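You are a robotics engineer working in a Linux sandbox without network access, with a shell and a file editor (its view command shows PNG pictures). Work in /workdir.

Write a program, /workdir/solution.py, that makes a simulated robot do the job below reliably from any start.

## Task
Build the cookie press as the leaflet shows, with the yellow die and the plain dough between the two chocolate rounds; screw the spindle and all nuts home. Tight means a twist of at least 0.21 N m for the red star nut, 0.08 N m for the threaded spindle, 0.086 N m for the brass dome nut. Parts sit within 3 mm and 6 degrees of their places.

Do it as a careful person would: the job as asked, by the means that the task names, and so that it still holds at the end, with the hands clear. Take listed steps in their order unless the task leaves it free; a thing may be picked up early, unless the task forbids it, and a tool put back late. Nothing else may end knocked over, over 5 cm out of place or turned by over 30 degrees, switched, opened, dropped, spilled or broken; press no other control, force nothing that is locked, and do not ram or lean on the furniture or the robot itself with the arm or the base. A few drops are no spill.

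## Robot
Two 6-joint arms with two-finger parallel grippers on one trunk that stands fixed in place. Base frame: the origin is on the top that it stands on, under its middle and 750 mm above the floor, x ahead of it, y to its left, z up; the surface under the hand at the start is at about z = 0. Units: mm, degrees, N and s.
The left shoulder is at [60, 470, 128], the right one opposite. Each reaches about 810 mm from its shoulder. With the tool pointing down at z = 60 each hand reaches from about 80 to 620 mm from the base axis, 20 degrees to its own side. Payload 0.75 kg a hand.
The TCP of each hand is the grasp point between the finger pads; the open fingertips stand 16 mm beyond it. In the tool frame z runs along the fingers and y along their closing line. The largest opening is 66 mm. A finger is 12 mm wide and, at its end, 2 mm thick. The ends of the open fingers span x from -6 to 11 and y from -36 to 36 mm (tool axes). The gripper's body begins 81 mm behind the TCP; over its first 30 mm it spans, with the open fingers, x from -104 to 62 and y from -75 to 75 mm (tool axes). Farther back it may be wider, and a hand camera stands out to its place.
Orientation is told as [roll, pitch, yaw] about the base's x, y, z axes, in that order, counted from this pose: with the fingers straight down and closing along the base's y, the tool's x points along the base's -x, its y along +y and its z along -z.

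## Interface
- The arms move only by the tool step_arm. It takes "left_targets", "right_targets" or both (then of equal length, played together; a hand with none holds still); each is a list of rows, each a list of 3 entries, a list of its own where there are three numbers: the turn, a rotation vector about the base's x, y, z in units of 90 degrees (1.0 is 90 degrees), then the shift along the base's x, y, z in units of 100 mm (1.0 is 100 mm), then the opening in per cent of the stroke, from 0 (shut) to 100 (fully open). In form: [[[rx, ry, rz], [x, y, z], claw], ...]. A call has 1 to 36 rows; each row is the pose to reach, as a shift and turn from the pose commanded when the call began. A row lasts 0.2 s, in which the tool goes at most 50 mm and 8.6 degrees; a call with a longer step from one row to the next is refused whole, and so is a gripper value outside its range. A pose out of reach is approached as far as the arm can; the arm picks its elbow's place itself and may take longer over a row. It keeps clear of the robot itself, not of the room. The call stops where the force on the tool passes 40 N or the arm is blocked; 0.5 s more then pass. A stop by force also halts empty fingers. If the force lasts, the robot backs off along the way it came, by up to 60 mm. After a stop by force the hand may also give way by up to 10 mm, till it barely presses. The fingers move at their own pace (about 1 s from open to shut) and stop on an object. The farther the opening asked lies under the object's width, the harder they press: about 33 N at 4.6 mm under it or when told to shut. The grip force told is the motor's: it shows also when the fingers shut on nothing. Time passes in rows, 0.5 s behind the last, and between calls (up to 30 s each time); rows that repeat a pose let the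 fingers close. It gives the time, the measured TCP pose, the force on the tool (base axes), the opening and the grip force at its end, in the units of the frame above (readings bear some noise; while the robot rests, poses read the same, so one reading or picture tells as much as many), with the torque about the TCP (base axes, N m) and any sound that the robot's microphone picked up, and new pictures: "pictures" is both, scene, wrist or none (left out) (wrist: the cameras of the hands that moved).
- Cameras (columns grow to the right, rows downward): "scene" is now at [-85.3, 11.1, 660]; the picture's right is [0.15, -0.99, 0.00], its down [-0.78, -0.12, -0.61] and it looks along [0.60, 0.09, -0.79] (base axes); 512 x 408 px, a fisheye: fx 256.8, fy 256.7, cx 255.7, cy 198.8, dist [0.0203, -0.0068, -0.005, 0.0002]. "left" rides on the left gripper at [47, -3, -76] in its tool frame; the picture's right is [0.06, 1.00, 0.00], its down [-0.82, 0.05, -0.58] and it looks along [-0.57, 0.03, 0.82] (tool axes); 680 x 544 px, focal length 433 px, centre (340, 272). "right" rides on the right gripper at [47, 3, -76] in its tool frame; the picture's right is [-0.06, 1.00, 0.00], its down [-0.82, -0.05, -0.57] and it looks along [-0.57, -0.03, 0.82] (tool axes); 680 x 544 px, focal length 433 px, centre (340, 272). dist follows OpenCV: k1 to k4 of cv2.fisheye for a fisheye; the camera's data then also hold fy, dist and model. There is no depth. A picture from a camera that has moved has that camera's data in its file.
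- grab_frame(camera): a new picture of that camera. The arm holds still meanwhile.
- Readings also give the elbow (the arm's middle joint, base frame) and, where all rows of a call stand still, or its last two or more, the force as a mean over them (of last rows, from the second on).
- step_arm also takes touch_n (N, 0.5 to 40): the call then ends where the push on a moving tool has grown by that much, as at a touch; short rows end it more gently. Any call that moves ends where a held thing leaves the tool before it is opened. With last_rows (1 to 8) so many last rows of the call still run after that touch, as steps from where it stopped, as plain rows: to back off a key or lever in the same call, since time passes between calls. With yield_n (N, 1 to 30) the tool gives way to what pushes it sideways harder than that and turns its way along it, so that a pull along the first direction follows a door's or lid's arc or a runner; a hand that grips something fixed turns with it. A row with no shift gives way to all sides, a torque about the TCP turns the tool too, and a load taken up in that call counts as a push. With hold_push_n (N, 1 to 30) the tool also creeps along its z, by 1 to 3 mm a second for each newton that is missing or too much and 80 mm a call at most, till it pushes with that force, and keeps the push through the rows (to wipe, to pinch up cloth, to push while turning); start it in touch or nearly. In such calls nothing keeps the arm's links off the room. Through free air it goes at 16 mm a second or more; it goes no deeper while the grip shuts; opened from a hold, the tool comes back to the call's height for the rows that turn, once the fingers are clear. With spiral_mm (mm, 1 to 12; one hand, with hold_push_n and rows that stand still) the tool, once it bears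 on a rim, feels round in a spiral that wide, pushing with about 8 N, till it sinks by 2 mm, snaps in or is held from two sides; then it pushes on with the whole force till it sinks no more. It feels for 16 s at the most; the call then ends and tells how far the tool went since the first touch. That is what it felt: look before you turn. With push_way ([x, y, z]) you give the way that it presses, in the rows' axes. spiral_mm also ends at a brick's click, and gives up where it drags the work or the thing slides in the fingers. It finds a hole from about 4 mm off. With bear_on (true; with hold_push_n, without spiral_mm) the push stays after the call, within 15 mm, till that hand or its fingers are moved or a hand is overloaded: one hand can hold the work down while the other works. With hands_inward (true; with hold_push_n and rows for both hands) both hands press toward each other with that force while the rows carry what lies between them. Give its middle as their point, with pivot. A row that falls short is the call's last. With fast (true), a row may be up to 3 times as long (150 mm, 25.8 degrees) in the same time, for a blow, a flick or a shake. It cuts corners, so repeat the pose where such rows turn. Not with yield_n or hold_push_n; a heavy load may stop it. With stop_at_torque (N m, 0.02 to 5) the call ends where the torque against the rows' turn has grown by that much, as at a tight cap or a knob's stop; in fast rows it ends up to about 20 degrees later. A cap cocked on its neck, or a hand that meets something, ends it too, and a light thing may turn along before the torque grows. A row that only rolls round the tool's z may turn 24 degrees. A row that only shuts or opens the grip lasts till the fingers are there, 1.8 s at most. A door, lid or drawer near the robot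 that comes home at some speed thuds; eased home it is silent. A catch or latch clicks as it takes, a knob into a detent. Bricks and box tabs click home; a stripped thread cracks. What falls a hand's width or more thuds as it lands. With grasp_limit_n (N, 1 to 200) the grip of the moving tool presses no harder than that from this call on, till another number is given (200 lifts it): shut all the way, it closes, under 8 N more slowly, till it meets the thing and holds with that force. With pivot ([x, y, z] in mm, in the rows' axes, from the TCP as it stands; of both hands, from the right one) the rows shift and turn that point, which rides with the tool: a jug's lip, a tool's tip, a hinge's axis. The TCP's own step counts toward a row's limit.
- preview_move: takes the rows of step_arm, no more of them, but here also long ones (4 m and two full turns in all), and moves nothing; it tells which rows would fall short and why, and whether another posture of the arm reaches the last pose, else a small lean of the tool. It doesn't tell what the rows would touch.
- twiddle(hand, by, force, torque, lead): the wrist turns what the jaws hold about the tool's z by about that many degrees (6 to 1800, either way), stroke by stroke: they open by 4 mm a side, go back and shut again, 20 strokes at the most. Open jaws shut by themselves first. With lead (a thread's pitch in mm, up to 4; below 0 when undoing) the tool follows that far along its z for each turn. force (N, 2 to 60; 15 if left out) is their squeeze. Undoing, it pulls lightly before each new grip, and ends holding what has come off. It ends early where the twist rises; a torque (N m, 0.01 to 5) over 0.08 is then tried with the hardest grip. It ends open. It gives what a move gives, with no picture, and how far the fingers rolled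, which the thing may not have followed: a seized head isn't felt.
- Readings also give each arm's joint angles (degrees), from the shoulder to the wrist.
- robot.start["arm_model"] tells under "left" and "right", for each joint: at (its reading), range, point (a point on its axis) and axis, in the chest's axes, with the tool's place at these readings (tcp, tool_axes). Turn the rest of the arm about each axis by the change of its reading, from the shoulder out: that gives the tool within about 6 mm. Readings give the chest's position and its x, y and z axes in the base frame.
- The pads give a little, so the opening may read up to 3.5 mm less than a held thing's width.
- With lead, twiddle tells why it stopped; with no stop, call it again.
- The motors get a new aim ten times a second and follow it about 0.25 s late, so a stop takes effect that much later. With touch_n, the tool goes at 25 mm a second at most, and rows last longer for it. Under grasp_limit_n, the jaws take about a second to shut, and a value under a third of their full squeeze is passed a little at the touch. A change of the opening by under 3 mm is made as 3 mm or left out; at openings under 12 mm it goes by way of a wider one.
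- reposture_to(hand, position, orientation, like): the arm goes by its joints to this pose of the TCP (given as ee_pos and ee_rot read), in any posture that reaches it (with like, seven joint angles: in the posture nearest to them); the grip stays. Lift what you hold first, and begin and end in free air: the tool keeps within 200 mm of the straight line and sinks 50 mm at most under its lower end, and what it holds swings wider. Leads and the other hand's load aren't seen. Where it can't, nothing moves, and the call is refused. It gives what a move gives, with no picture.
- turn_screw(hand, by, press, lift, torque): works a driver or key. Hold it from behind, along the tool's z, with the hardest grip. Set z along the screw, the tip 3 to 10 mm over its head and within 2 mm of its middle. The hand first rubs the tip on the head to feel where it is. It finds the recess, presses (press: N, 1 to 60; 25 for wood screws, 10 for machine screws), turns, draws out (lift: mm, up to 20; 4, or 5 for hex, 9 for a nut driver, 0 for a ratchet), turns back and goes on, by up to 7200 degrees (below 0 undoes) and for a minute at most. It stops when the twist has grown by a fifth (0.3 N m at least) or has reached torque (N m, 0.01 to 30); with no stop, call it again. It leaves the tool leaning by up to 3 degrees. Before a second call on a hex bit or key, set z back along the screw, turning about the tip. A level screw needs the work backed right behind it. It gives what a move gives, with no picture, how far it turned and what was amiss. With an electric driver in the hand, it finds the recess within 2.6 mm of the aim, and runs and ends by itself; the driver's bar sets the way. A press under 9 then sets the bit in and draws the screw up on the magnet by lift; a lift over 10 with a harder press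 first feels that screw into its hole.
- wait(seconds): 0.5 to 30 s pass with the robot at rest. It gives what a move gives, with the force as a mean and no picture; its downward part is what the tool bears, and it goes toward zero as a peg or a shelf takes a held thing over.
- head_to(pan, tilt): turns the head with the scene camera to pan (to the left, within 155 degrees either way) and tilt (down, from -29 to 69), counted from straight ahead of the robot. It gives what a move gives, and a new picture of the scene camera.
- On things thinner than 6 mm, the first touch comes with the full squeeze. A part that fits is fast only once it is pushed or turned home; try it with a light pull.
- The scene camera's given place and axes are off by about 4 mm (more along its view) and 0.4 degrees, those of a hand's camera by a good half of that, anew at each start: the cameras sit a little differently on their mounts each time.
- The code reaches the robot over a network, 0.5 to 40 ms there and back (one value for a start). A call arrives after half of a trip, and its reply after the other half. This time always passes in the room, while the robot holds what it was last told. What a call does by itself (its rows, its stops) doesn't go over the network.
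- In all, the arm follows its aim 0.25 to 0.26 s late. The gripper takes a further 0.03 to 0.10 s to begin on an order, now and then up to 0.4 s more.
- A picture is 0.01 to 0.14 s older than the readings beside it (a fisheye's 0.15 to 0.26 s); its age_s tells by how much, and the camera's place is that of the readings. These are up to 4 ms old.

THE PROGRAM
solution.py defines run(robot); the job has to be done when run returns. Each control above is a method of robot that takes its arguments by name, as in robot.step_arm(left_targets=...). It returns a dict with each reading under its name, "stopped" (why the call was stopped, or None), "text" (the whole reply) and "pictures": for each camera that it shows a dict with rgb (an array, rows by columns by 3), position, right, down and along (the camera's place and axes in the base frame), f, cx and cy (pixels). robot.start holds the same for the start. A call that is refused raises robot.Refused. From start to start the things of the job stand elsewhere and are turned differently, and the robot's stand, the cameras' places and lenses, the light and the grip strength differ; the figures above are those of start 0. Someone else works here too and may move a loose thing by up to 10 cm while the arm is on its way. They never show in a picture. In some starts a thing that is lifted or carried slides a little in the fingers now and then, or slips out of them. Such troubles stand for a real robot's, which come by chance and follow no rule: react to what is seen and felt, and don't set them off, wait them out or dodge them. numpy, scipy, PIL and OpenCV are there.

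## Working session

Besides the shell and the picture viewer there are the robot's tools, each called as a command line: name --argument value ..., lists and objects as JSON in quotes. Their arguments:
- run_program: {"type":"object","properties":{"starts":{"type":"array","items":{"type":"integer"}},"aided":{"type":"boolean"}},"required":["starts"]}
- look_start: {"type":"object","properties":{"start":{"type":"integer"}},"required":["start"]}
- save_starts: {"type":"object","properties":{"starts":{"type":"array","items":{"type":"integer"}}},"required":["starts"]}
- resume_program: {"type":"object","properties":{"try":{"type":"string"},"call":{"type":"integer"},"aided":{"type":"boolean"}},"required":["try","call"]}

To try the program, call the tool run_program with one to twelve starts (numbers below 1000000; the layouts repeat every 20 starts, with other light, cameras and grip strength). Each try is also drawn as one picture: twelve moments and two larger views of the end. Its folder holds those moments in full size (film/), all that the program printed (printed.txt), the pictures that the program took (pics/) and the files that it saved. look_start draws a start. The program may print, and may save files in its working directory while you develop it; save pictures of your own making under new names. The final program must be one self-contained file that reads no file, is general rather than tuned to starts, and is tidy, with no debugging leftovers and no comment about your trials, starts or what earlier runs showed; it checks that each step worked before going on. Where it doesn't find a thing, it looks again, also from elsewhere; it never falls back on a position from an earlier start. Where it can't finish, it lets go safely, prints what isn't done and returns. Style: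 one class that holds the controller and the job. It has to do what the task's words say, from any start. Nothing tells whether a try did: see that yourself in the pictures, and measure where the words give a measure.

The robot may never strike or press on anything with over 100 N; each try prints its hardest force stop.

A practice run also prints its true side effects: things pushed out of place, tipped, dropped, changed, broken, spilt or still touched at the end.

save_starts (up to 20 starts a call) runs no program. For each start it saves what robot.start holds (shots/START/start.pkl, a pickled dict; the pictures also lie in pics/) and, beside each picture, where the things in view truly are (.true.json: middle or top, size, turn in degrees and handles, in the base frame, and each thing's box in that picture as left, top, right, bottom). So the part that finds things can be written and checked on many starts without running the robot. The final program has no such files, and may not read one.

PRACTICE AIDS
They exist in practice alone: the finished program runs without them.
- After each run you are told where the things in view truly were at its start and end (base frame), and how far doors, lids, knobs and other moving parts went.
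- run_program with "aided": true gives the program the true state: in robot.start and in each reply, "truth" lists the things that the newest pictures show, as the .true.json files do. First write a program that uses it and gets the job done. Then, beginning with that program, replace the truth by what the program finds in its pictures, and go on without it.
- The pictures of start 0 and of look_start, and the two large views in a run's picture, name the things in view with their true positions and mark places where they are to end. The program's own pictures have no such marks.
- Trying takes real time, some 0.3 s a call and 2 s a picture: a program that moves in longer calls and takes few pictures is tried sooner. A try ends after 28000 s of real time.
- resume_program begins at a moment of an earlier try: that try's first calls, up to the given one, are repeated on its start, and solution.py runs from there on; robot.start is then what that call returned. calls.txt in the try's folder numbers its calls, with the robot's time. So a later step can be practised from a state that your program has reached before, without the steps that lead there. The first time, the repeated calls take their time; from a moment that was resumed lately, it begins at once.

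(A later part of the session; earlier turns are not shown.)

```bash
cd /workdir && cat src/40_calib.py src/50_arms.py
```

```text
# ------------------------------------------------------------- calibration

# An arm's errors: joint offsets, joint sag per N m, the offsets of its camera and of its shoulder.
ERROR_SPREAD = np.array([1.5, 1, 1, 3, 3, 3, 0.01, 0.05, 0.15, 0.5, 0.5, 0.3,
                         0.15, 0.15, 0.2, 0.2, 0.2, 0.2, 4, 3, 2, 0.2, 0.2, 0.01])
FINGERTIP_EDGES = np.array([[(8.6, 33, 16), (-1.2, 33, 16)], [(-1.2, 33, 16), (-4.7, 33, -4)],
                            [(8.6, 35, 16), (12.9, 43, -4)]])


def mount_shift(views):
    """How far a hand's camera sits from its given place, told by the open fingertips."""
    rows = []
    for start, end in np.vstack([FINGERTIP_EDGES, FINGERTIP_EDGES * [1, -1, 1]]):
        across = unit(np.cross(end - start, views[0].mount[:3, 3] - start))
        facing = unit(np.cross(across, end - start))
        rows += [np.r_[point, facing, unit(across - facing), 0] for point in np.linspace(start, end, 12)[2:-2]]
    tips = Record(solids=[], edges=np.array(rows), flanks=np.zeros((0, 4)), colour="black")
    blur = Record(**vars(views[0]))
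    blur.camera, blur.free = np.mean([view.mount for view in views], 0), np.ones_like(blur.free)
    blur.rgb = sum(view.rgb / len(views) for view in views)
    return -fit([develop(blur)], tips, pose(), pose(), [9, 9, 9, 0.01, 0.01, 0.01], reaches=(30, 16, 8, 4, 2, 2))[:3, 3]


def matched_pairs(first, second):
    """Indices of the features of two views that show the same spot."""
    if min(len(first.spots), len(second.spots)) < 10:
        return np.zeros((0, 2), int)
    likeness = first.marks @ second.marks.T
    best = np.partition(likeness, -2, axis=1)[:, -2:]
    pairs = np.c_[np.arange(len(best)), likeness.argmax(1)][1 - best[:, 1] < 0.6 * (1 - best[:, 0])]
    pixels = first.spots[pairs[:, 0]], second.spots[pairs[:, 1]]
    along = first.camera[:3, 3] + unit(rays(first, pixels[0])) * np.geomspace(100, 800, 30)[:, None, None]
    likely = (unit(along - second.camera[:3, 3]) * unit(rays(second, pixels[1]))).sum(2).max(0) > np.cos(0.14)
    if likely.sum() < 12:
        return pairs[:0]
    flat = [(p[likely] - view.centre) / view.focal for p, view in zip(pixels, (first, second))]
    agree = cv2.findEssentialMat(*flat, np.eye(3), cv2.RANSAC, 0.999, 1 / first.focal)[1]
    return pairs[:0] if agree is None or agree.sum() < 12 else pairs[likely][agree.ravel() > 0]


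def feature_tracks(views):
    """View, spot number and pixel of each sighting of a spot that shows in three views."""
    sift = cv2.SIFT_create(1500, contrastThreshold=0.02)
    for view in views:
        keys, marks = sift.detectAndCompute(cv2.cvtColor(view.rgb, cv2.COLOR_RGB2GRAY), view.free)
        view.spots = np.reshape([key.pt for key in keys], (-1, 2)) - 0.25
        view.marks = unit(np.sqrt(marks)) if keys else None
    starts = np.cumsum([0] + [len(view.spots) for view in views])
    links = np.vstack([matched_pairs(views[a], views[b]) + starts[[a, b]]
                       for a, b in combinations(range(len(views)), 2)])
    graph = sparse.coo_matrix((np.ones(len(links)), tuple(links.T)), shape=(starts[-1],) * 2)
    spot = connected_components(graph, directed=False)[1]
    owner = np.repeat(np.arange(len(views)), np.diff(starts))
    _, twin, twins = np.unique(spot * len(views) + owner, return_inverse=True, return_counts=True)
    keep = twins[twin] == 1
    keep &= np.bincount(spot, keep)[spot] >= 3
    return owner[keep], np.unique(spot[keep], return_inverse=True)[1], np.vstack([v.spots for v in views])[keep]


def block_matrix(blocks, columns, width):
    """A sparse matrix of stacked blocks, each with its own columns."""
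    count, height, _ = blocks.shape
    rows, columns = np.broadcast_arrays(np.arange(count * height).reshape(count, height, 1), columns[:, None])
    return sparse.csr_matrix((blocks.ravel(), (rows.ravel(), columns.ravel())), shape=(count * height, width))


def calibrate(arms, views):
    """Bundle adjustment: sets the arms' errors, and gives the spots that fit well."""
    owner, spot, pixels = feature_tracks(views)
    if len(spot) < 300:
        raise Setback("too little to see for calibrating the arms")
    places = np.zeros((spot.max() + 1, 3))
    for index, view in enumerate(views):
        mine = owner == index
        places[spot[mine]] += view.camera[:3, 3] + 400 * unit(rays(view, pixels[mine]))
    places /= np.bincount(spot)[:, None]
    spread = np.r_[np.tile(ERROR_SPREAD, 2), np.full(6 * len(views), 0.06)]
    for arm in arms:
        arm.errors[12:15] = mount_shift([view for view in views if view.arm is arm])
    expected = np.r_[arms[0].errors, arms[1].errors, np.zeros(6 * len(views))]
    unknown = expected.copy()
    triples = np.arange(places.size).reshape(-1, 3)
    for tolerance in np.maximum(100 * 0.7 ** np.arange(24), 0.5):
        miss, by_place = np.zeros((len(spot), 2)), np.zeros((len(spot), 2, 3))
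        by_error, columns = np.zeros((len(spot), 2, 30)), np.zeros((len(spot), 30), int)
        for index, view in enumerate(views):
            mine, arm = owner == index, view.arm
            slots = np.r_[24 * HANDS.index(arm.hand) + np.arange(24), 48 + 6 * index + np.arange(6)]
            tool, knots, axes = true_chain(arm, view.joints + unknown[slots[24:]])
            view.camera = tool @ mount_error(arm) @ view.mount
            points = places[spot[mine]]
            local = carry(inverse(view.camera), points)
            depth = np.maximum(local[:, 2, None, None], 50)
            rate = np.dstack([np.eye(2) + 0 * depth, -local[:, :2, None] / depth]) * view.focal / depth
            rate = rate @ view.camera[:3, :3].T
            by_joint, by_turn, by_tilt = (
                -rate @ np.radians(np.cross(about, points[:, None] - pivot)).transpose(0, 2, 1)
                for about, pivot in ((axes, knots), (tool[:3, :3].T, tool[:3, 3]), (np.eye(3), knots[0])))
            by_error[mine] = np.dstack([by_joint, by_joint * weight_torques(arm.hand, view.joints),
                                        -rate @ tool[:3, :3], by_turn, -rate, by_tilt, by_joint])
            miss[mine], by_place[mine], columns[mine] = pixels[mine] - project(view, points), rate, slots
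        weight = 1 / np.hypot(tolerance, norm(miss))[:, None]
        outer = block_matrix(by_error * weight[:, None], columns, len(unknown))
        inner = block_matrix(by_place * weight[:, None], triples[spot], places.size)
        firmness = np.tile(np.eye(3) * 1e-5, (len(places), 1, 1))
        np.add.at(firmness, spot, by_place.transpose(0, 2, 1) @ by_place * weight[:, None] ** 2)
        give = block_matrix(np.linalg.inv(firmness), triples, places.size)
        link, pull = outer.T @ inner, (miss * weight).ravel()
        matrix = (outer.T @ outer - link @ give @ link.T).toarray() + np.diag(spread ** -2)
        step = np.linalg.solve(matrix, outer.T @ pull - link @ (give @ (inner.T @ pull)) - (unknown - expected) / spread ** 2)
        places += np.clip(give @ (inner.T @ pull - link.T @ step), -80, 80).reshape(-1, 3)
        unknown += step
        for arm, errors in zip(arms, unknown[:48].reshape(2, 24)):
            arm.errors = errors.copy()
    dbg("calibrated", len(places), np.median(norm(miss)), np.bincount(owner, norm(miss) < 1), '\n', arms[0].errors, '\n', arms[1].errors, '\n', np.sqrt(np.diag(np.linalg.inv(matrix)))[:48].reshape(2, 24))
    return places[np.bincount(spot, norm(miss) < 0.8) >= 3]


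# -------------------------------------------------------------- controller

# Tool poses of the left arm (place; roll, pitch, yaw), mirrored for the right one.
CALIBRATION_POSES = (
    ((360, 160, 270), 0, -10, -40), ((420, 140, 310), -30, -10, -30), ((390, 140, 360), -20, -10, 40),
    ((400, 300, 380), -30, 20, 30), ((240, 410, 380), -30, -10, 40), ((300, 340, 340), -20, -50, 10),
    ((190, 190, 320), 30, -50, -30), ((150, 180, 285), -40, -10, -10), ((150, 260, 290), -40, 0, 60),
    ((280, 420, 200), -40, -10, 30))
SURVEY_POSES = (
    ((270, 530, 230), 0, 15, 0), ((420, 500, 230), 0, 10, 0), ((410, 340, 250), 0, 10, 0),
    ((330, 330, 250), 0, 15, 0), ((220, 330, 260), 0, 15, 0), ((140, 160, 260), -15, 15, 0),
    ((250, 140, 260), -10, 15, 0), ((350, 140, 260), -15, 15, 0))
PARKING_POSE = ((250, 400, 270), 0, 0, 0)
EYE, GAZE = np.array([47.0, 0, -76]), unit(np.array([-0.42, 0, 0.91]))
WORK_SPOT = np.array([165.0, 56, 0])
POST_REACH = 475.0
TRAIL_LENGTH = 160.0
LIFT = 50.0
ENTERED = 6.0
FINE_STRIDE = 2.2
ROLL_STEP = 24.0
NOWHERE = pose(-Z * 1e3)


class Setback(Exception):
    """A step did not work this time."""


def cheapest(options, failure="no way to do it"):
    """The option whose first entry is least."""
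    best = min(options, key=lambda option: option[0], default=None)
    if best is None:
        raise Setback(failure)
    return best


def known(thing):
    return thing.at[2, 3] > -100


def ways_round(at, step):
    """A part's pose, spun to each of the ways that it can be gripped."""
    if abs(at[2, 2]) < 0.5:
        return [spun(at, heading(at[2, :2]) + spin) for spin in (0, 180)]
    return [spun(at, spin) for spin in range(0, 360, step)]


def fit_step(thing):
    """The turn between the ways that a part can be fitted."""
    return 180 if thing.form.repeat == 180 else 10


def misplacement(base):
    """How far a pose of the base is from one where both arms can work on it."""
    posts = carry(base, [X * POST_X, -X * POST_X])
    return max(norm((base[:3, 3] - WORK_SPOT) * [0.5, 1, 0]), norm((posts - SHOULDER["left"])[:, :2]).max() - POST_REACH)


def trail(base, x, way):
    """The base's pose after each 10 mm that its collar at x is dragged along a way."""
    collar = base @ pose(X * x)
    for _ in range(33):
        yield collar @ pose(-X * x)
        collar = moved(collar, 10 * way, turn(np.degrees(10 / TRAIL_LENGTH) * np.sign(x) * np.cross(collar[:3, 0], way)))


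def righted(tool, axis, tip):
    """A tool pose, turned about a point of it part of the way back to pointing along an axis."""
    tilt = unit(np.cross(tool[:3, 2], axis)) * 0.4 * max(angle(tool[:3, 2], axis) - 0.5, 0)
    return moved(tool @ pose(tip), rotation=turn(tilt)) @ pose(-tip)


def sided(arm, place, roll, pitch, yaw):
    side = SIDE[arm.hand]
    return tool_pose(np.multiply(place, [1, side, 1]), roll * side, pitch, yaw * side)


def paced(hand, path, speed):
    """Rows along a dense joint path that speed up and slow down gently; speed is in mm a row."""
    tools = [chain(hand, joints)[0] for joints in path]
    steps = np.array([offset(b, a) for a, b in zip(tools, tools[1:])])
    costs = np.max([norm(steps[:, :3]), norm(steps[:, 3:]) * 5.8, np.abs(np.diff(path, axis=0)).max(1) * 3.5], 0)
    costs = np.r_[0, np.cumsum(costs + 1e-9)]
    for count in range(1, 1000):
        ramp = np.arange(1, count + 1)
        profile = np.minimum(np.minimum(ramp, ramp[::-1]) * 14.0 - 6.0, speed)
        if profile.sum() >= costs[-1]:
            break
    marks = np.cumsum(profile) / profile.sum() * costs[-1]
    return list(np.transpose([np.interp(marks, costs, column) for column in np.transpose(path)]))


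class CookiePress:
    """The controller and the job."""

    def __init__(self, robot):
        self.robot = robot
        self.troubles = Setback, robot.Refused
        self.dice = np.random.default_rng(0)
        self.arms = [Record(hand=hand, errors=np.zeros(24), cast=np.ones(3), lead=np.zeros(6), strain=np.zeros(6),
                            pressed=0.0, opening=OPEN, load=None, parked=True) for hand in HANDS]
        self.things = {}
        self.fixtures = robot_points()
        self.note(robot.start)

    # ---- moving

    def note(self, reply):
        """Takes the arms' state from a reply."""
        for arm in self.arms:
            arm.reading = tool_pose(reply[arm.hand + "_ee_pos"], *reply[arm.hand + "_ee_rot"])
            arm.joints = joints_for(arm.hand, arm.reading)
            arm.tool = true_chain(arm, arm.joints)[0]
            arm.width = reply[arm.hand + "_gripper_width"]
            if "left the tool" in (reply.get("stopped") or ""):
                arm.load = None
            if arm.load:
                self.put(arm.load, arm.tool @ arm.hold)
        self.reply = reply

    def play(self, *moves, leading=True, **options):
        """Plays joint rows, given as (arm, rows), as a rule leading each joint by its friction."""
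        for first in range(0, max(len(rows) for _, rows in moves), 36):
            count = min(36, max(len(rows) for _, rows in moves) - first)
            targets, orders = {}, []
            for arm, rows in moves:
                origin = commanded(arm.hand, arm.joints + arm.lead)
                before, lead, targets[arm.hand + "_targets"] = arm.joints, arm.lead, []
                for index in range(first, first + count):
                    joints = rows[min(index, len(rows) - 1)]
                    lead = next_lead(lead, leading * (joints - before), friction_play(arm.hand, joints), count < 3)
                    step = offset(commanded(arm.hand, joints + lead), origin)
                    targets[arm.hand + "_targets"].append(
                        [(step[3:] / 90).tolist(), (step[:3] / 100).tolist(), 100 * arm.opening / OPEN])
                    before = joints
                orders.append((arm, arm.joints, before, lead))
            self.note(self.robot.step_arm(**targets, **options))
            for arm, start, goal, lead in orders:
                lag, limit = goal + lead - arm.joints, friction_play(arm.hand, goal)
                if self.reply["stopped"]:
                    arm.lead, arm.strain = np.zeros((2, 6))
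                else:
                    sliding = (count < 3) & ((arm.joints - start) * np.sign(lead) > 0.2)
                    arm.lead = np.where(sliding, lead, np.clip(lag, -limit, limit))
                    arm.strain = arm.strain + lag - arm.lead
            if self.reply["stopped"]:
                raise Setback(self.reply["stopped"])

    def sweep(self, arm, stations, speed=42.0):
        """Rows that take the arm's joints through these stations."""
        stations, arm.pressed = [arm.joints] + list(stations), 0.0
        return [row for a, b in zip(stations, stations[1:]) for row in paced(arm.hand, np.linspace(a, b, 25), speed)]

    def glide(self, arm, tool, speed=20.0):
        """Moves the tool along a straight line, as far as the arm reaches."""
        path = [readings_for(arm, blend(arm.tool, tool, share)) for share in np.linspace(0.1, 1, 10)]
        path = list(takewhile(lambda joints: joint_room(joints) > -9, path))
        arm.pressed = 0.0
        if path:
            self.play((arm, paced(arm.hand, [arm.joints] + path, speed)))

    def nudge(self, arm, tool, tip, advance=(0, 0, 0)):
        """One small step that brings a point of the tool, above all, toward its aim, and then on by advance.

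        The big joints stick and jump, so the wrist stands in for small moves of theirs.
        """
        weights = np.array([1, 1, 0.5, 1.3, 1.3, 1.5])
        miss = (0.65 * offset(tool @ pose(tip), arm.tool @ pose(tip)) + np.r_[advance, 0, 0, 0]) * weights
        rates, options = tip_rates(arm, tip) * weights[:, None], []
        for big in product((0, 1), repeat=3):
            used = rates * (big + (1, 1, 1))
            step = np.linalg.solve(used.T @ used + 0.01 * np.eye(6), used.T @ miss)
            jumps = JOINT_JUMPS * np.where(step * arm.lead > 0, 0.4, 1)
            options.append((norm(used @ step - miss) ** 2 + ((used * jumps) ** 2).sum(), step))
        self.play((arm, [arm.joints + cheapest(options)[1]] * 2))

    def settle(self, arm, tool, tip):
        """Corrects the tool until a point of it is near its aim."""
        for tolerance in np.arange(0.6, 1.5, 0.06):
            miss = offset(tool @ pose(tip), arm.tool @ pose(tip))
            dbg("  settle", miss)
            if norm(miss[:2]) < tolerance and abs(miss[2]) < 0.6 + tolerance and norm(miss[3:]) < 0.3 + tolerance:
                return
            self.nudge(arm, tool, tip)

    def feel(self, arm, tool, tip, stride, way=-Z, press=4.0, steer=True):
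        """Steps along a way toward a pose until the tool trails its aim by `press`; tells how far is left.

        Without steering, the tool is free to follow sideways whatever guides it.
        """
        def left():
            return (carry(tool, tip) - carry(arm.tool, tip)) @ way

        while arm.pressed < press and left() > 1 and norm(np.array(self.reply[arm.hand + "_ft_force"])) < 30:
            before = left()
            step = min(0.85 * before + 0.3, stride)
            arm.strain *= arm.pressed > 0
            if steer:
                self.nudge(arm, moved(tool, -way * before), tip, way * step)
            else:
                ahead = righted(moved(arm.tool, way * step), tool[:3, 2], tip)
                self.play((arm, [readings_for(arm, ahead)] * 2), leading=False)
            if stride <= FINE_STRIDE:
                self.trim(arm, tool, tip, (0.6, 0.8, 1.0))
            arm.pressed = max(0.0, arm.pressed + step - 1.4 * (before - left()) - 0.4)
            dbg("  feel", offset(tool @ pose(tip), arm.tool @ pose(tip)), round(arm.pressed, 1), self.reply[arm.hand + "_ft_force"], arm.width)
        return left()

    def trim(self, arm, tool, tip, tolerances):
        """Brings a point of the tool over its aim by the wrist alone, so that the big joints stay ready to go on."""
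        for tolerance in tolerances:
            miss = offset(tool @ pose(tip), arm.tool @ pose(tip))[[0, 1, 5]]
            dbg("  trim", miss)
            if norm(miss[:2]) < tolerance:
                return
            self.play((arm, wrist_rows(arm, tip, [np.clip(0.8 * miss, -2, 2)] * 2)), leading=False)

    def stir(self, arm, tip, radius):
        """Swings a point of the tool once round a circle by the wrist, wriggling it and pressing on as before."""
        ring, before = circle(radius, 10, self.dice.uniform(0, 360)), carry(arm.tool, tip)
        shifts = at_height(np.vstack([ring, ring[0], [0, 0]]), 0.7 * radius * np.tile([1, 0, -1, 0], 3))
        self.play((arm, wrist_rows(arm, tip, shifts)))
        arm.pressed = max(0.0, arm.pressed + (carry(arm.tool, tip) - before)[2])
        dbg("  stir", radius, carry(arm.tool, tip) - before)

    def relax(self, arm):
        """Takes back what the arm was told beyond where it got to."""
        count = 1 + int(norm(arm.strain * JOINT_LEVERS) / 20)
        share = arm.strain / count
        for _ in range(count if arm.pressed else 0):
            arm.lead = arm.lead + share
            self.play((arm, [arm.joints]))
        arm.strain, arm.pressed = np.zeros(6), 0.0

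    def set_fingers(self, arm, opening, rows=2, **options):
        arm.opening = min(opening, OPEN)
        self.play((arm, [arm.joints] * rows), **options)

    def move_both(self, station):
        self.play(*[(arm, self.sweep(arm, [joints_for(arm.hand, sided(arm, *station))])) for arm in self.arms])

    def obstacles(self, arm, spared=None):
        """Points on all that this arm has to keep clear of."""
        other = self.arms[arm is self.arms[0]]
        spared = [thing.name for root in (spared, arm.load) if root for thing in self.family(root)]
        parked = carry(sided(other, *PARKING_POSE), hand_body(OPEN).corners)
        return np.vstack([self.fixtures, parked] + [carry(thing.at, thing.form.skin[::2])
                                                    for thing in self.things.values() if thing.name not in spared])

    def travel(self, arm, tool):
        """Takes the tool to a pose round all obstacles, with the other arm out of the way."""
        other = self.arms[arm is self.arms[0]]
        if not other.parked:
            self.park(other)
        arm.parked = False
        load = carry(arm.hold, arm.load.form.skin) if arm.load else None
        body, points = hand_body(max(arm.width, arm.opening), load), self.obstacles(arm)
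        goal = readings_for(arm, tool)
        if joint_room(goal) < -6:
            raise Setback("out of reach")
        for margin in (18, 10, 5):
            stations = route(arm, body, goal, points, margin, self.dice)
            if stations is not None:
                dbg("travel", arm.hand, margin, len(stations), goal.round())
                break
        else:
            raise Setback("no free way for the arm")
        self.play((arm, self.sweep(arm, stations, 6 + 2 * margin)))
        if self.reply[arm.hand + "_ft_force"][2] > 11:
            self.glide(arm, moved(arm.tool, Z * LIFT))
            raise Setback("the hand has come down on something")

    def park(self, arm):
        self.travel(arm, sided(arm, *PARKING_POSE))
        arm.parked = True
```

```bash
cd /workdir && cat src/60_look.py src/80_job.py src/90_run.py
```

```text
    # ---- looking

    def snap(self, *arms):
        """An undeveloped view from each of these hands, taken at rest."""
        self.play(*[(arm, [arm.joints]) for arm in arms], pictures="wrist")
        return [self.view_from(arm) for arm in arms]

    def look(self, arm):
        return [develop(view) for view in self.snap(arm)]

    def view_from(self, arm):
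        picture = self.reply["pictures"][arm.hand]
        camera = pose(picture["position"], turn(turn_of(np.transpose([picture[k] for k in ("right", "down", "along")]))))
        return orient(Record(arm=arm, joints=arm.joints, mount=inverse(arm.reading) @ camera, rgb=picture["rgb"],
                             focal=picture["f"], centre=np.array([picture["cx"], picture["cy"]]) - 0.5, width=arm.width))

    def look_at(self, point, earlier=(), subject=None, distances=(150, 210, 280)):
        """A view of a point from a free stance, and from another side than the earlier views."""
        ring, others, body, options = point + at_height(circle(14, 8), 0), self.others(subject), hand_body(OPEN), []
        for arm in self.arms:
            points = self.obstacles(arm)
            for distance, pitch, yaw in product(distances, (10, -10, -30), range(-90, 91, 22)):
                tool = tool_pose(point, 0, pitch, heading(point - SHOULDER[arm.hand]) + yaw) @ pose(-EYE - distance * GAZE)
                joints, eye = readings_for(arm, tool), carry(tool, EYE)
                if joint_room(joints) > 0 and tool[2, 3] > 125 and arm_gap(arm, body, joints, points) > 18:
                    novelty = min([35] + [angle(eye - point, view.camera[:3, 3] - point) for view in earlier]) / 35
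                    cost = distance / 400 + norm((joints - arm.joints) * JOINT_LEVERS) / 1200 + 0.3 * arm.parked
                    cost += self.dice.uniform(0, 0.15)
                    options.append((cost - novelty - 2 * uncovered(eye, ring, others).mean(), arm, tool))
        _, arm, tool = cheapest(options, "no stance to look from")
        self.travel(arm, tool)
        arm.opening = OPEN
        return self.look(arm)

    # ---- knowing where things are

    def others(self, thing):
        return [(other.form, other.at) for other in self.things.values() if other is not thing]

    def family(self, thing):
        """A thing and all that is fitted on it."""
        return [thing] + [member for other in self.things.values() if other.parent == thing.name
                          for member in self.family(other)]

    def put(self, thing, at):
        for member in self.family(thing)[1:]:
            member.at = at @ inverse(thing.at) @ member.at
        thing.at = pose(at[:3, 3], turn(turn_of(at)))

    def survey(self):
        """Calibrates the arms, and finds the fixtures and all things."""
        self.play(*[(arm, self.sweep(arm, [arm.joints + [0, -7, 0, 0, 7, 0]])) for arm in self.arms])
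        views = []
        for station in CALIBRATION_POSES + SURVEY_POSES:
            self.move_both(station)
            views += self.snap(*self.arms)
        spots = calibrate(self.arms, views)
        for arm in self.arms:
            arm.cast = colour_cast([view for view in views[:2 * len(CALIBRATION_POSES)] if view.arm is arm])
        for view in views:
            develop(orient(view))
        self.move_both(PARKING_POSE)
        self.leaflet = leaflet_points(spots, self.dice)
        self.fixtures = np.vstack([self.fixtures, self.leaflet])
        for kind, form in FORMS.items():
            for name in [step.part for step in LEAFLET if step.part.startswith(kind)] or [kind]:
                holds = GRASPS.get(kind, [None])
                thing = Record(name=name, form=form, grasps=holds, grasp=holds[0], at=NOWHERE, parent=None, tight=False)
                self.things[name] = thing
                self.search(thing, views, self.tiles())
        self.level(views)
        for colour, height in (("board or mat", 10), ("cloth", 30), ("cloth", 50)):
            points = coloured_points(views, colour, height)
            for thing in self.things.values():
                if thing.form.colour != "teal" and lowest(thing.form, thing.at) < height - 5:
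                    points = points[norm((points - middle_of(thing.form, thing.at))[:, :2]) > thing.form.radius + height / 4]
            self.fixtures = np.vstack([self.fixtures, points])
        for thing in self.things.values():
            if not known(thing):
                with suppress(Setback):
                    self.hunt(thing)

    def level(self, views):
        """Tilts and shifts the arms' frame so that the upright things stand on their supports."""
        things = [thing for thing in self.things.values() if angle(thing.at[:3, 2], Z) < 1 and known(thing)]
        places = np.array([fit(best_views(views, thing.form, thing.at, 5), thing.form, thing.at, thing.at,
                               [3, 3, 3, 0.05, 0.05, 3], self.others(thing))[:3, 3] for thing in things])
        heights, use = wrap(places[:, 2], 10), np.ones(len(places), bool)
        for tolerance in (2, 1, 1):
            plane = np.linalg.lstsq(at_height(places[use, :2], 1), heights[use], rcond=None)[0]
            use = np.abs(at_height(places[:, :2], 1) @ plane - heights) < tolerance
        dbg("level", plane * [57, 57, 1], heights - at_height(places[:, :2], 1) @ plane)
        change = pose(-Z * plane[2], swing(np.r_[-plane[:2], 1], Z))
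        for arm in self.arms:
            shoulder = pose(SHOULDER[arm.hand])
            arm.errors[18:] = offset(change @ stepped(shoulder, arm.errors[18:]), shoulder)
        for view in views:
            view.camera = change @ view.camera
        for thing in self.things.values():
            if known(thing):
                self.put(thing, at_rest(views, thing.form, change @ thing.at, self.others(thing))[1])
        self.note(self.reply)

    def tiles(self, middle=(0, 0, 0), radius=np.inf):
        """Places on the table to search, round a middle and in front of the leaflet."""
        tiles = grid(range(30, 600, TILE), range(-500, 680, TILE), [0])
        foot = self.leaflet[self.leaflet[:, 2] == 0]
        front = np.interp(tiles[:, 1], foot[:, 1], foot[:, 0], np.inf, np.inf)
        return tiles[(norm((tiles - middle)[:, :2]) < radius) & (tiles[:, 0] < front + 10)]

    def search(self, thing, views, tiles):
        """Finds a loose thing in these views, however it lies; tells whether it did."""
        form, hits = thing.form, [(0, None)]
        for tilt in form.tilts:
            hits += candidates(views, form, tiles, tilt, self.others(thing), self.leaflet)
            score, at = max(hits, key=lambda hit: hit[0])
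            if score > 0.92 * form.clarity:
                break
        dbg("search", thing.name, round(score, 2), at is not None and (middle_of(form, at), angle(at[:3, 2], Z).round()))
        if score > 0.7 * form.clarity:
            self.put(thing, at)
        return score > 0.7 * form.clarity

    def hunt(self, thing):
        """Looks for a loose thing, from where it was last known outward."""
        last = middle_of(thing.form, thing.at) * [1, 1, 0]
        places = sorted(grid((130, 280, 430), range(-400, 600, 160), [0]), key=lambda place: norm(place - last))
        for place in [last] + places if known(thing) else places:
            views = []
            for _ in range(3):
                views += self.look_at(place + Z * 20, views, thing, (260, 330))
                if len(views) > 1 and self.search(thing, views, self.tiles(place, 170)):
                    return
        self.put(thing, NOWHERE)
        raise Setback(f"the {thing.name} is nowhere to be seen")

    def track(self, thing, views, near, far, guesses=()):
        """Brings a thing's pose up to date from these views; tells whether they show it."""
        score, at = max((polish(views, thing.form, at, near, far, self.others(thing), self.dice)
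                         for at in (thing.at, *guesses)), key=lambda hit: hit[0])
        dbg_fit(self, thing, views, score, at)
        if score > 0.6 * thing.form.clarity:
            self.put(thing, at)
        return score > 0.6 * thing.form.clarity

    def track_upright(self, thing, views):
        return self.track(thing, views, [1.5, 1.5, 0.3, 0.15, 0.15, 1], [5, 5, 0.3, 0.15, 0.15, 4])

    def measure_load(self, arm, views):
        """Sees how the held part sits in the fingers."""
        slacks = np.array([[1, 0.5, 0.7, 0.7, 1.5, 1], [4, 0.7, 4, 1, 7, 2]])
        if arm.load.grasp.soft:  # a squashed outline tells only the place across the fingers
            slacks *= [1, 0.01, 0.1, 0.03, 0.02, 0.1]
        lever = arm.load.at[:3, 3] - carry(arm.tool, Z * 13)
        near, far = (covariance(slack, arm.tool[:3, :3], lever) for slack in slacks)
        if not self.track(arm.load, views, near, far) and arm.width < arm.load.grasp.width - 10:
            arm.load = None
            raise Setback("the part has left the fingers")
        arm.hold = inverse(arm.tool) @ arm.load.at

    # ---- the job

    def build(self):
        """Does the whole job, or as much of it as can be done, and clears the hands."""
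        jobs = [(self.fit_part, step) for step in LEAFLET]
        for index in (1, 0):  # the dish may lie in the base's way until it is fitted
            jobs.insert(index, (self.fetch_base, FOOTING))
        try:
            self.survey()
            while jobs:
                dbg_state(self, ([k for k, x in enumerate(LEAFLET) if x is jobs[0][1]] + [-1])[0])
                self.persist(*jobs[0])
                del jobs[0]
            print("The cookie press is built.")
        except self.troubles as trouble:
            print(f"Gave up: {trouble}. Not in place: {', '.join(step.part for _, step in jobs if step.onto)}.")
        dbg_state(self, "end")
        self.withdraw()

    def withdraw(self):
        for _ in range(3):
            try:
                self.free_hands()
                for arm in self.arms:
                    if not arm.parked:
                        self.park(arm)
                return
            except self.troubles as trouble:
                print(f"The hands are not yet clear: {trouble}.")

    def fetch_base(self, step):
        """Drags the base, stroke by stroke, to where both arms can work on it."""
        base = self.things[step.part]
        for _ in range(6):
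            dbg("base", base.at[:3, 3], heading(base.at[:3, 0]), misplacement(base.at))
            if misplacement(base.at) < 14:
                return
            strokes = [stroke for stroke in self.strokes(base) if misplacement(stroke[-1]) < misplacement(base.at) - 6]
            if not strokes and misplacement(base.at) < 50:
                return
            _, arm, tool, shift, end = cheapest(strokes, "the base cannot be dragged")
            dbg("stroke", round(_), arm.hand, readings_for(arm, tool).round(), shift, end[:3, 3], heading(end[:3, 0]))
            self.grip(arm, base, tool)
            start = arm.tool
            self.feel(arm, moved(start, shift), Z * 8, 12, unit(shift), press=70)
            end = moved(end, (offset(arm.tool, start)[:3] - shift) * [1, 1, 0])
            self.let_go(arm, 24, 70)
            self.put(base, end)
            self.hunt(base)
        raise Setback("the base does not come to the work spot")

    def strokes(self, base):
        """The ways to drag the base by a collar, along the line that the fingers close on.

        Each is a cost, an arm, the tool's first pose, its shift and the base's last pose.
        """
        hand, slab = hand_body(base.grasp.width + 20), hand_body(0, base.form.skin)
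        slab.limits = slab.limits[-1:]
        around = [self.obstacles(arm, base) for arm in self.arms]
        for x, veer in product((POST_X, -POST_X), range(-72, 73, 8)):
            way = turn(Z * veer) @ unit((WORK_SPOT - base.at[:3, 3]) * [1, 1, 0])
            poses = list(trail(base.at, x, way))
            gaps = np.array([hand_gap(slab, at, around[0], 10) for at in poses])
            scrapes = np.maximum.accumulate(np.minimum(gaps[0] + np.arange(len(poses)), 10) - gaps)
            costs = [misplacement(at) for at in poses] + scrapes + scrapes ** 2 / 4
            for (arm, points), pitch, skew in product(zip(self.arms, around), (-54, -62, -70), (-102, -90, -78, 78, 90, 102)):
                tool = pose(carry(base.at, X * x), turn(Z * (heading(way) + skew))) @ grip_pose(base.grasp, pitch)
                risk = 0.0
                for index in range(costs.argmin() + 1):
                    tools = [backed(moved(tool, 10 * index * way), back) for back in (0, 35, 70)]
                    stations = [readings_for(arm, at) for at in tools]
                    room = min(map(joint_room, stations))
                    gap = room > 0 and min(*(3 * hand_gap(hand, inverse(poses[index]) @ at, base.form.skin) for at in tools),
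                                           *(arm_gap(arm, hand, joints, points) for joints in stations))
                    if gap < 7:
                        break
                    risk = max(risk, 20 / (room + 3) + 80 / gap + abs(abs(skew) - 90) / 5)
                    if index > 1:
                        yield costs[index] + risk, arm, tool, 10 * index * way, poses[index]

    def persist(self, action, step):
        """Tries a step again and again, sorting things out in between."""
        for attempt in range(6):
            try:
                if attempt == 0 or not self.recover(step):
                    action(step)
                return
            except self.troubles as setback:
                dbg("SETBACK", step.part, setback)
                trouble = setback
        raise Setback(trouble)

    def recover(self, step):
        """Frees the hands and finds a step's things again; tells whether the step is done after all."""
        self.free_hands()
        thing, root = self.things[step.part], self.root_of(step)
        self.locate(root)
        if root is thing:
            return False
        seat = self.seat_for(thing, step)
        near = norm((thing.at - seat)[:2, 3]) < 40
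        self.locate(thing, (), [moved(seat, Z * rise) for rise in np.arange(0, step.entry, 9) if near])
        return self.accept(thing, step)

    def free_hands(self):
        for arm in self.arms:
            self.relax(arm)
            if arm.load and self.draw_out(arm):
                self.put_down(arm)
            elif arm.load:
                self.let_go(arm)
            elif arm.opening < OPEN and not arm.parked:
                self.set_fingers(arm, arm.width + 8)
                if hand_gap(hand_body(OPEN), arm.tool, self.obstacles(arm)) < 5:
                    self.glide(arm, backed(arm.tool, 35), 12)

    def accept(self, thing, step):
        """Counts a part as fitted if it is on its seat, and tight if it has to be; tells whether it is."""
        if self.within(thing, step, 3.5, 12 if thing.grasp.soft else 6) and (thing.tight or not step.thread):
            thing.parent = step.onto
        return thing.parent is not None

    def fit_part(self, step):
        thing = self.things[step.part]
        if step.fall and self.within(thing, step, step.fall, 30):
            arm = self.coax(thing, step)
        else:
            self.review(thing)
            arm = self.bring(thing, step)
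            if step.thread:
                self.screw(arm, step)
            self.let_go(arm)
        self.put(thing, self.seat_for(thing, step))
        if not (self.inspect(thing, self.look(arm)) and self.accept(thing, step)):
            raise Setback(f"the {thing.name} is not on its seat")

    def coax(self, thing, step):
        """Rubs the shut fingertips on the high side of a part that has stuck on its way down."""
        top = thing.form.skin[thing.form.skin[:, 2] > thing.form.height - 0.5]
        top = top[np.abs(norm(top[:, :2]) - min(thing.form.radius, 30)) < 2]
        spot = max(carry(thing.at, top * [0.85, 0.85, 1]), key=lambda point: point[2])
        tools = [tool_pose(spot, 0, pitch, yaw) @ pose(-Z * 16) for pitch in (0, -20, -40) for yaw in range(0, 360, 15)]
        checks = [(hand_body(0), rise, 0) for rise in (0, 30)]
        _, tool, arm = cheapest((*self.stance(arm, tools, checks, self.obstacles(arm, thing)), arm) for arm in self.arms)
        if tool is None:
            raise Setback(f"the {thing.name} is stuck out of reach")
        arm.opening = 0
        self.travel(arm, moved(tool, Z * 30))
        self.feel(arm, moved(tool, -Z * 4), Z * 16, 4, press=2)
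        for radius in (3, 5):
            self.stir(arm, Z * 16, radius)
        self.relax(arm)
        self.glide(arm, moved(tool, Z * 30), 10)
        return arm

    def screw(self, arm, step):
        """Screws the held part on, stroke by stroke, until the twist beyond its free running is ample."""
        dbg_state(self, step.part)
        thing, (pitch, tight) = arm.load, step.thread
        low, high = self.roll_limit(arm, -4), self.roll_limit(arm, 4)
        if high - low < 150:
            raise Setback(f"there is no room to turn the {thing.name}")
        self.relax(arm)
        ample = 1.5 * tight + 0.07
        stride = min(ROLL_STEP, 65 * ample)
        twists, places, share = [], [carry(arm.tool, Z * 13)], 1.0
        for _ in range(int((step.entry / pitch + 2) * 360 / stride)):
            if arm.joints[5] > high - 5:
                self.regrip(arm, step, np.mean(places[-10:], 0), low)
            twists.append(self.wind(arm, np.clip(stride * (1.1 - share), 3, min(stride, high - arm.joints[5])), pitch))
            places.append(carry(arm.tool, Z * 13))
            share = (twists[-1] - np.clip(np.median(twists), 0.05, 0.18)) / ample
            if share > 1:
                thing.tight = self.within(thing, step, 5, 8)
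                dbg_tight(self, arm, step)
                return
        raise Setback(f"the {thing.name} does not get tight")

    def roll_limit(self, arm, stride):
        """The farthest that the wrist can roll this way."""
        joints, body = arm.joints.copy(), hand_body(OPEN)
        while joints[5] * np.sign(stride) < JOINT_HIGH[5] - 5 and arm_gap(arm, body, joints, self.fixtures) > 20:
            joints[5] += stride
        return joints[5]

    def wind(self, arm, degrees, pitch):
        """Turns the load along its thread, pressing lightly and giving way sideways; tells the twist felt."""
        give = (self.reply[arm.hand + "_ft_force"] - Z * 2) * [0.06, 0.06, 0.12]
        tool = righted(moved(arm.tool, give - Z * pitch * degrees / 360), -Z, Z * 13)
        self.play((arm, [readings_for(arm, spun(tool, degrees))]), leading=False, fast=True)
        dbg_roll(self, arm)
        if abs(arm.width - arm.load.grasp.width) > 5:
            arm.load = None
            raise Setback("the fingers have come off the part")
        return self.reply[arm.hand + "_ft_torque"][2]

    def regrip(self, arm, step, place, limit):
        """Lets a part on its thread go, rolls the wrist back above it and takes hold of it again."""
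        thing, hold = arm.load, arm.load.grasp
        height = max(thing.at[2, 3], self.seat_of(step)[2, 3]) + grip_pose(hold, 0)[2, 3]
        tool = pose(np.r_[place[:2], height], swing(arm.tool[:3, 2], -Z) @ arm.tool[:3, :3])
        tool = spun(tool, -hold.step * ((arm.joints[5] - limit) // hold.step))
        self.let_go(arm, 18, 22)
        self.play((arm, np.linspace(arm.joints, readings_for(arm, backed(tool, 22)), 16)[1:]), fast=True)
        self.close_on(arm, thing, tool)



def run(robot):
    CookiePress(robot).build()
```

```bash
cd /workdir && cat src/70_handle.py
```

```text
    # ---- planning

    def stance(self, arm, tools, checks, points, fineness=0.2):
        """The cost and pose of the best of these tool poses; checks are (body, rise, way back).

        An outstretched arm is less steady, which counts by the fineness of the work.
        """
        best = np.inf, None
        for tool in tools:
            if joint_room(readings_for(arm, tool)) < 0:
                continue
            stations = [readings_for(arm, backed(moved(tool, Z * rise), back)) for _, rise, back in checks]
            room = min(map(joint_room, stations))
            cost = 3 / (room + 3) + abs(stations[0][5]) / 600 + abs(stations[0][3]) / 400 if room > 0 else np.inf
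            cost += (min(stations[0][2], 0) / 40) ** 2 * fineness
            for (body, _, _), joints in zip(checks, stations):
                if cost < best[0]:
                    gap = arm_gap(arm, body, joints, points, 14)
                    cost += 1 / (gap + 0.5) if gap > 0.4 else np.inf
            if cost < best[0]:
                best = cost, tool
        return best

    def placing(self, arm, thing, grip, seats, step, points):
        """The cost and tool pose of the best way to set a thing, held like this, on one of these seats."""
        loose = hand_body(thing.grasp.width + 8)
        loaded = hand_body(thing.grasp.width, carry(inverse(grip), thing.form.skin))
        spin, above = (fit_step(thing), step.entry + 20) if step.onto else (10, 6)
        checks = [(loose, rise, 0) for rise in np.linspace(step.fall, step.entry + 10, 3)]
        return self.stance(arm, [at @ grip for seat in seats for at in ways_round(seat, spin)],
                           checks + [(loose, step.fall, 35), (loaded, above, 0)], points, 1)

    def plan(self, thing, seats, step):
        """Chooses a thing's grasp; tells the best arm and tool poses for taking it to one of these seats, or None."""
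        for hold in thing.grasps[:2] if step.onto else thing.grasps:
            thing.grasp, best = hold, (np.inf, None)
            wide, loose = hand_body(hold.opening), hand_body(hold.width + 8)
            pitches = [0] if step.thread else sorted(range(-90, 91, 10), key=abs)
            for (arm, points), pitch in product([(arm, self.obstacles(arm, thing)) for arm in self.arms], pitches):
                grip = grip_pose(hold, pitch, 0 if step.thread else 3)
                seen_end_on = thing.form.height > 60 and abs(carry(grip, EYE)[0]) < 22
                cost = (pitch / 45) ** 2 + abs(pitch) / 100 + seen_end_on
                if cost + 0.8 > best[0]:
                    continue
                loaded = hand_body(hold.width, carry(inverse(grip), thing.form.skin))
                checks = [(wide, 0, 0), (wide, 0, 20), (wide, 0, 45), (loose, 25, 0), (loaded, LIFT, 0)]
                taking, pick = self.stance(arm, [at @ grip for at in ways_round(thing.at, hold.step)], checks, points)
                if pick is not None:
                    setting, place = self.placing(arm, thing, grip, seats, step, points)
                    best = cheapest([best, (cost + taking + setting, Record(arm=arm, pick=pick, place=place))])
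                    dbg("  option", arm.hand, hold.opening, pitch, round(taking, 2), round(setting, 2), readings_for(arm, pick).round(), place is not None and readings_for(arm, place).round())
            if best[1]:
                return best[1]
        return None

    # ---- handling

    def grip(self, arm, thing, tool):
        """Goes to a thing, looks at it once more and shuts the fingers on it."""
        arm.opening, grip = thing.grasp.opening, inverse(thing.at) @ tool
        self.travel(arm, backed(tool, 45))
        lean = 0.1 if abs(angle(thing.at[:3, 2], Z) - resting_tilt(thing.form, thing.at)) < 1.5 else 2
        if not self.track(thing, self.look(arm), [1.5, 1.5, 0.4, lean, lean, 2], [5, 5, 0.4, lean, lean, 6]):
            raise Setback(f"the {thing.name} is no longer there")
        self.glide(arm, backed(thing.at @ grip, 24))
        self.close_on(arm, thing, thing.at @ grip)

    def close_on(self, arm, thing, tool):
        """Feels the open fingers forward to a pose and shuts them on a thing."""
        hold, tip = thing.grasp, Z * 13
        if self.feel(arm, tool, tip, 8, tool[:3, 2]) > 2:
            raise Setback(f"something is in the way to the {thing.name}")
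        self.settle(arm, tool, tip)
        self.set_fingers(arm, 0, 8 if hold.soft else 2, grasp_limit_n=hold.force)
        dbg("gripped", thing.name, arm.width, self.reply[arm.hand + "_finger_force"])
        if not -4.5 - 5 * hold.soft < arm.width - hold.width < 2.5:
            raise Setback(f"the grip on the {thing.name} failed")
        arm.strain, arm.pressed = np.zeros(6), 0.0
        arm.load, arm.hold = thing, inverse(arm.tool) @ thing.at
        arm.hold[1, 3] -= carry(inverse(arm.tool) @ tool, tip)[1]

    def let_go(self, arm, gap=8, back=35):
        self.relax(arm)
        thing, arm.load = arm.load, None
        self.set_fingers(arm, thing.grasp.width + gap)
        if arm.width < arm.opening - 3:  # the fingertips are wedged in a bore
            dbg("WEDGED", arm.width)
            self.set_fingers(arm, arm.width - 3)
        self.glide(arm, backed(arm.tool, back), 12)

    def seat_of(self, step):
        return self.things[step.onto].at @ step.place

    def root_of(self, step):
        """The loose thing that bears a step's seat."""
        root = self.things[step.onto or step.part]
        while root.parent:
            root = self.things[root.parent]
        return root

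    def seat_for(self, thing, step):
        """A part's seat, turned as the part is."""
        return spun(self.seat_of(step), heading((inverse(self.seat_of(step)) @ thing.at)[:3, 0]))

    def within(self, thing, step, height, tilt):
        """Whether a part is in line with its seat, at most so high above it and so tilted."""
        local = inverse(self.seat_of(step)) @ thing.at
        dbg("within", step.part, local[:3, 3], round(angle(local[:3, 2], Z), 1))
        return norm(local[:2, 3]) < step.play and -3.5 < local[2, 3] < height and angle(local[:3, 2], Z) < tilt

    def aim(self, arm, seat, like):
        """The tool pose, turned about like the given one, at which the load is on a seat."""
        spin = heading((inverse(seat) @ like @ arm.hold)[:3, 0])
        if fit_step(arm.load) == 180:
            spin -= wrap(spin, 180)
        return spun(seat, spin) @ inverse(arm.hold)

    def sight(self, arm, step, hover):
        """Looks past the load at what it is to go onto, from both sides, and at the load itself."""
        target, load = self.things[step.onto], arm.load
        mouth = carry(self.seat_of(step), Z * step.entry)
        rim = carry(target.at, target.form.edges[:, :3])
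        rim = rim[(np.abs(rim[:, 2] - mouth[2]) < 2) & (norm(rim - mouth) < load.form.radius + 12)]
        rim = np.vstack([rim[::2], rim[::4] - Z * min(step.entry, 70)])
        body, points = hand_body(arm.width, carry(arm.hold, load.form.skin)), self.obstacles(arm)
        view, views = self.look(arm)[0], []
        self.measure_load(arm, [view])
        mount = inverse(arm.tool) @ view.camera
        for side in (1, -1):
            options = []
            for aside, ahead, rise in product((12, 25, 45), (-60, -40, -20, 0, 15, 30), (0, 25, 60, 110)):
                tool = moved(hover, side * aside * hover[:3, 1] + ahead * np.cross(hover[:3, 1], Z) + Z * rise)
                joints = readings_for(arm, tool)
                if joint_room(joints) > 0 and arm_gap(arm, body, joints, points) > 7:
                    view.camera = tool @ mount
                    seen = in_sight(view, rim, [(load.form, tool @ arm.hold)]).mean()
                    options.append((norm([aside - 25, ahead, rise]) / 200 - seen, tool))
                    dbg_skip("  sight", aside, ahead, rise, seen)
            self.travel(arm, cheapest(options + [(1, hover)])[1])
            views += self.look(arm)
            self.measure_load(arm, views[-1:])
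            hide(views[-1], load.form, load.at)
        self.put(load, NOWHERE)
        seen = [self.track_upright(thing, views) for thing in [self.root_of(step)] + [target] * bool(target.parent)]
        self.note(self.reply)
        if not any(seen):
            raise Setback(f"the {target.name} is no longer there")

    def enter(self, arm, step, tool):
        """Lines the load up with its seat and feels it in."""
        self.travel(arm, moved(tool, Z * (step.entry + 20)))
        for _ in range(3):
            self.sight(arm, step, moved(tool, Z * (step.entry + 14)))
            planned, tool, tip = tool, self.aim(arm, self.seat_of(step), tool), arm.hold[:3, 3]
            if norm(offset(tool, planned) * [1, 1, 1, 2, 2, 0]) > 10:
                tool = self.placing(arm, arm.load, inverse(arm.hold), [self.seat_of(step)], step, self.obstacles(arm))[1]
                dbg("replanned", tool is not None)
            if tool is None:
                raise Setback(f"the {step.part} has slid in the fingers")
            self.travel(arm, moved(tool, Z * (step.entry + 14)))
            self.feel(arm, moved(tool, Z * (step.entry + 4)), tip, 5)
            self.settle(arm, moved(tool, Z * (step.entry + 4)), tip)
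            self.feel(arm, moved(tool, Z * (step.entry - 2.5)), tip, FINE_STRIDE)
            depth = min(ENTERED, step.entry - step.fall)
            depth -= self.work_down(arm, moved(tool, Z * (step.entry - depth)), tip)
            dbg("entered", step.part, round(depth, 1), offset(arm.tool @ pose(tip), tool @ pose(tip)))
            if depth > step.bite:
                return
            self.relax(arm)
            self.glide(arm, moved(arm.tool, Z * (depth + 12)), 10)
        raise Setback(f"the {step.part} does not go in")

    def lower(self, arm, step):
        """Takes an entered load down to its thread, or as far as the hand goes."""
        tool, tip = moved(self.aim(arm, self.seat_of(step), arm.tool), Z * step.fall), arm.hold[:3, 3]
        if step.thread:
            self.feel(arm, tool, tip, 3, press=3, steer=False)
        elif step.entry - step.fall > ENTERED:
            for _ in range(3):
                left = self.work_down(arm, tool, tip)
                if left < 4:
                    break
                self.relax(arm)
                self.feel(arm, moved(tool, Z * (left + 4)), tip, 3, Z)
            else:
                raise Setback(f"the {step.part} sticks on its way down")
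        if not step.thread and step.entry - step.fall < 15:
            self.centre(arm, step)
        dbg("lowered", step.part, offset(arm.tool @ pose(tip), tool @ pose(tip)))

    def centre(self, arm, step):
        """Shifts the lowered load onto the axis of the whole stack, so that the parts' play does not add up."""
        self.relax(arm)
        tool = self.aim(arm, self.root_of(step).at, arm.tool)
        self.trim(arm, tool, arm.hold[:3, 3], (0.4, 0.45, 0.5, 0.6, 0.8))

    def work_down(self, arm, tool, tip):
        """Presses the load lightly down to a pose, stirring it where it sticks; tells how far is left."""
        for radius in (0, 1.5, 2.5, 3.5):
            if radius:
                self.stir(arm, tip, radius)
            left = self.feel(arm, tool, tip, 7, press=4 + 1.5 * radius, steer=False)
            if left < 2:
                break
        return left

    def bring(self, thing, step):
        """Takes a thing to its seat, by way of a stand or the table where one grip won't do."""
        for _ in range(3):
            plan = self.plan(thing, [self.seat_of(step)], step)
            if plan:
                break
            self.hand_on(thing)
        else:
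            raise Setback(f"no grip takes the {thing.name} to its place")
        entered = self.within(thing, step, step.entry - 3, 8)
        self.grip(plan.arm, thing, plan.pick)
        if not entered:
            self.lift(plan.arm)
            self.enter(plan.arm, step, plan.place)
        self.lower(plan.arm, step)
        return plan.arm

    def lift(self, arm):
        foot, peg = arm.load.at[:3, 3], arm.load.grasp.peg
        self.glide(arm, moved(arm.tool, Z * LIFT), 14)
        self.fixtures = np.vstack([self.fixtures] + [foot + at_height(circle(5, 4), z) for z in range(0, peg, 6)])

    def draw_out(self, arm):
        """Raises the load straight up until it is clear of all else; tells whether it came."""
        body, points = hand_body(arm.width, carry(arm.hold, arm.load.form.skin)), self.obstacles(arm)
        rises = [rise for rise in range(0, 170, 5) if hand_gap(body, moved(arm.tool, Z * rise), points) < 2]
        return not rises or self.feel(arm, moved(arm.tool, Z * (max(rises) + 12)), arm.hold[:3, 3], 5, Z, press=6) < 5

    def hand_on(self, thing):
        """Sets a thing aside where it can be gripped better."""
        plan = next(filter(None, (self.plan(thing, *stands) for stands in self.stands_for(thing))), None)
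        if not plan:
            raise Setback(f"the {thing.name} cannot be gripped")
        self.grip(plan.arm, thing, plan.pick)
        self.lift(plan.arm)
        self.put_down(plan.arm)
        self.locate(thing, self.look(plan.arm))

    def stands_for(self, thing):
        """Seats on which a thing can be left, and the way onto them: upright, or else lying ready for the left hand."""
        form, places, on_table = thing.form, self.free_places(thing), seating(thing.name, None, 0, 0)
        yield ([self.seat_of(STAND)], STAND) if thing.name == STAND.part else (list(map(pose, places)), on_table)
        if form.height > 60:
            yield [laid(form, place, heading(SHOULDER["left"] - place), max(form.tilts[:2])) for place in places], on_table

    def put_down(self, arm):
        """Stands the load in a safe place and lets go."""
        thing, grip = arm.load, inverse(arm.hold)
        for seats, step in self.stands_for(thing):
            place = self.placing(arm, thing, grip, seats, step, self.obstacles(arm))[1]
            if place is not None:
                break
        else:
            raise Setback(f"there is no place to put the {thing.name} down")
        if step is STAND:
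            self.enter(arm, step, place)
            self.lower(arm, step)
        else:
            self.travel(arm, moved(place, Z * 20))
            self.measure_load(arm, self.look(arm))
            self.feel(arm, self.aim(arm, place @ inverse(grip), place), arm.hold[:3, 3], 5)
        self.let_go(arm)

    def free_places(self, thing):
        """A few clear places on the table, as near as may be to both arms."""
        places, points = grid(range(110, 400, 15), range(-150, 200, 15), [0]), self.obstacles(self.arms[0], thing)
        room = np.array([(norm((points - place)[:, :2]) - 0.25 * points[:, 2]).min() for place in places])
        reach = np.max([norm(places - SHOULDER[hand]) + 40 * SIDE[hand] for hand in HANDS], 0)
        places = places[np.argsort(reach - 8 * np.minimum(room, thing.form.radius + 25))[:40]]
        costs = np.zeros(len(places))
        for arm, pitch in zip(self.arms, (0, -25)):  # the left hand does the screwing
            grip = grip_pose(thing.grasps[0], pitch)
            checks = [(hand_body(OPEN), 0, 0), (hand_body(OPEN), LIFT, 0),
                      (hand_body(OPEN, carry(inverse(grip), thing.form.skin)), 9, 0)]
            costs += [min(9, self.stance(arm, [at @ grip for at in ways_round(pose(place), 45)], checks, points)[0])
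                      for place in places]
        return places[np.argsort(costs)[:3]]

    def inspect(self, thing, views=(), guesses=()):
        """Two views that show a thing about where it is thought or guessed to be, or None."""
        views = list(views)
        for count in (2, 3, 4):
            while len(views) < count:
                views += self.look_at(middle_of(thing.form, thing.at), views, thing)
            if self.track(thing, views[-2:], [1.5, 1.5, 1.5, 1.5, 1.5, 10], [3, 3, 5, 6, 6, 20], guesses):
                return views[-2:]
        return None

    def locate(self, thing, views=(), guesses=()):
        """Finds a loose thing again."""
        views = known(thing) and self.inspect(thing, views, guesses)
        if views and lowest(thing.form, thing.at) > max(SUPPORTS) + 3:
            return
        score, at = at_rest(views, thing.form, thing.at, self.others(thing)) if views else (0, None)
        dbg("locate", thing.name, round(score, 2))
        if score > 0.75 * thing.form.clarity:
            self.put(thing, at)
        else:
            self.hunt(thing)

    def review(self, thing):
        """Sees that a thing and its loose neighbours lie where they did, and finds those that don't."""
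        middle = middle_of(thing.form, thing.at)
        views = self.look_at(middle, (), thing, (280, 340))
        for other in self.things.values():
            form, at, others = other.form, other.at, self.others(other)
            if other.parent or norm(middle_of(form, at) - middle) > 160 or visible_edges(views[0], form, at, others).share < 0.6:
                continue
            dbg("  review", other.name, round(evidence(views, form, fit(views, form, at, at, [2, 2, 0.3, 0.1, 0.1, 2], others), others) / form.clarity, 2))
            if evidence(views, form, fit(views, form, at, at, [2, 2, 0.3, 0.1, 0.1, 2], others), others) < 0.55 * form.clarity:
                self.locate(other)
```

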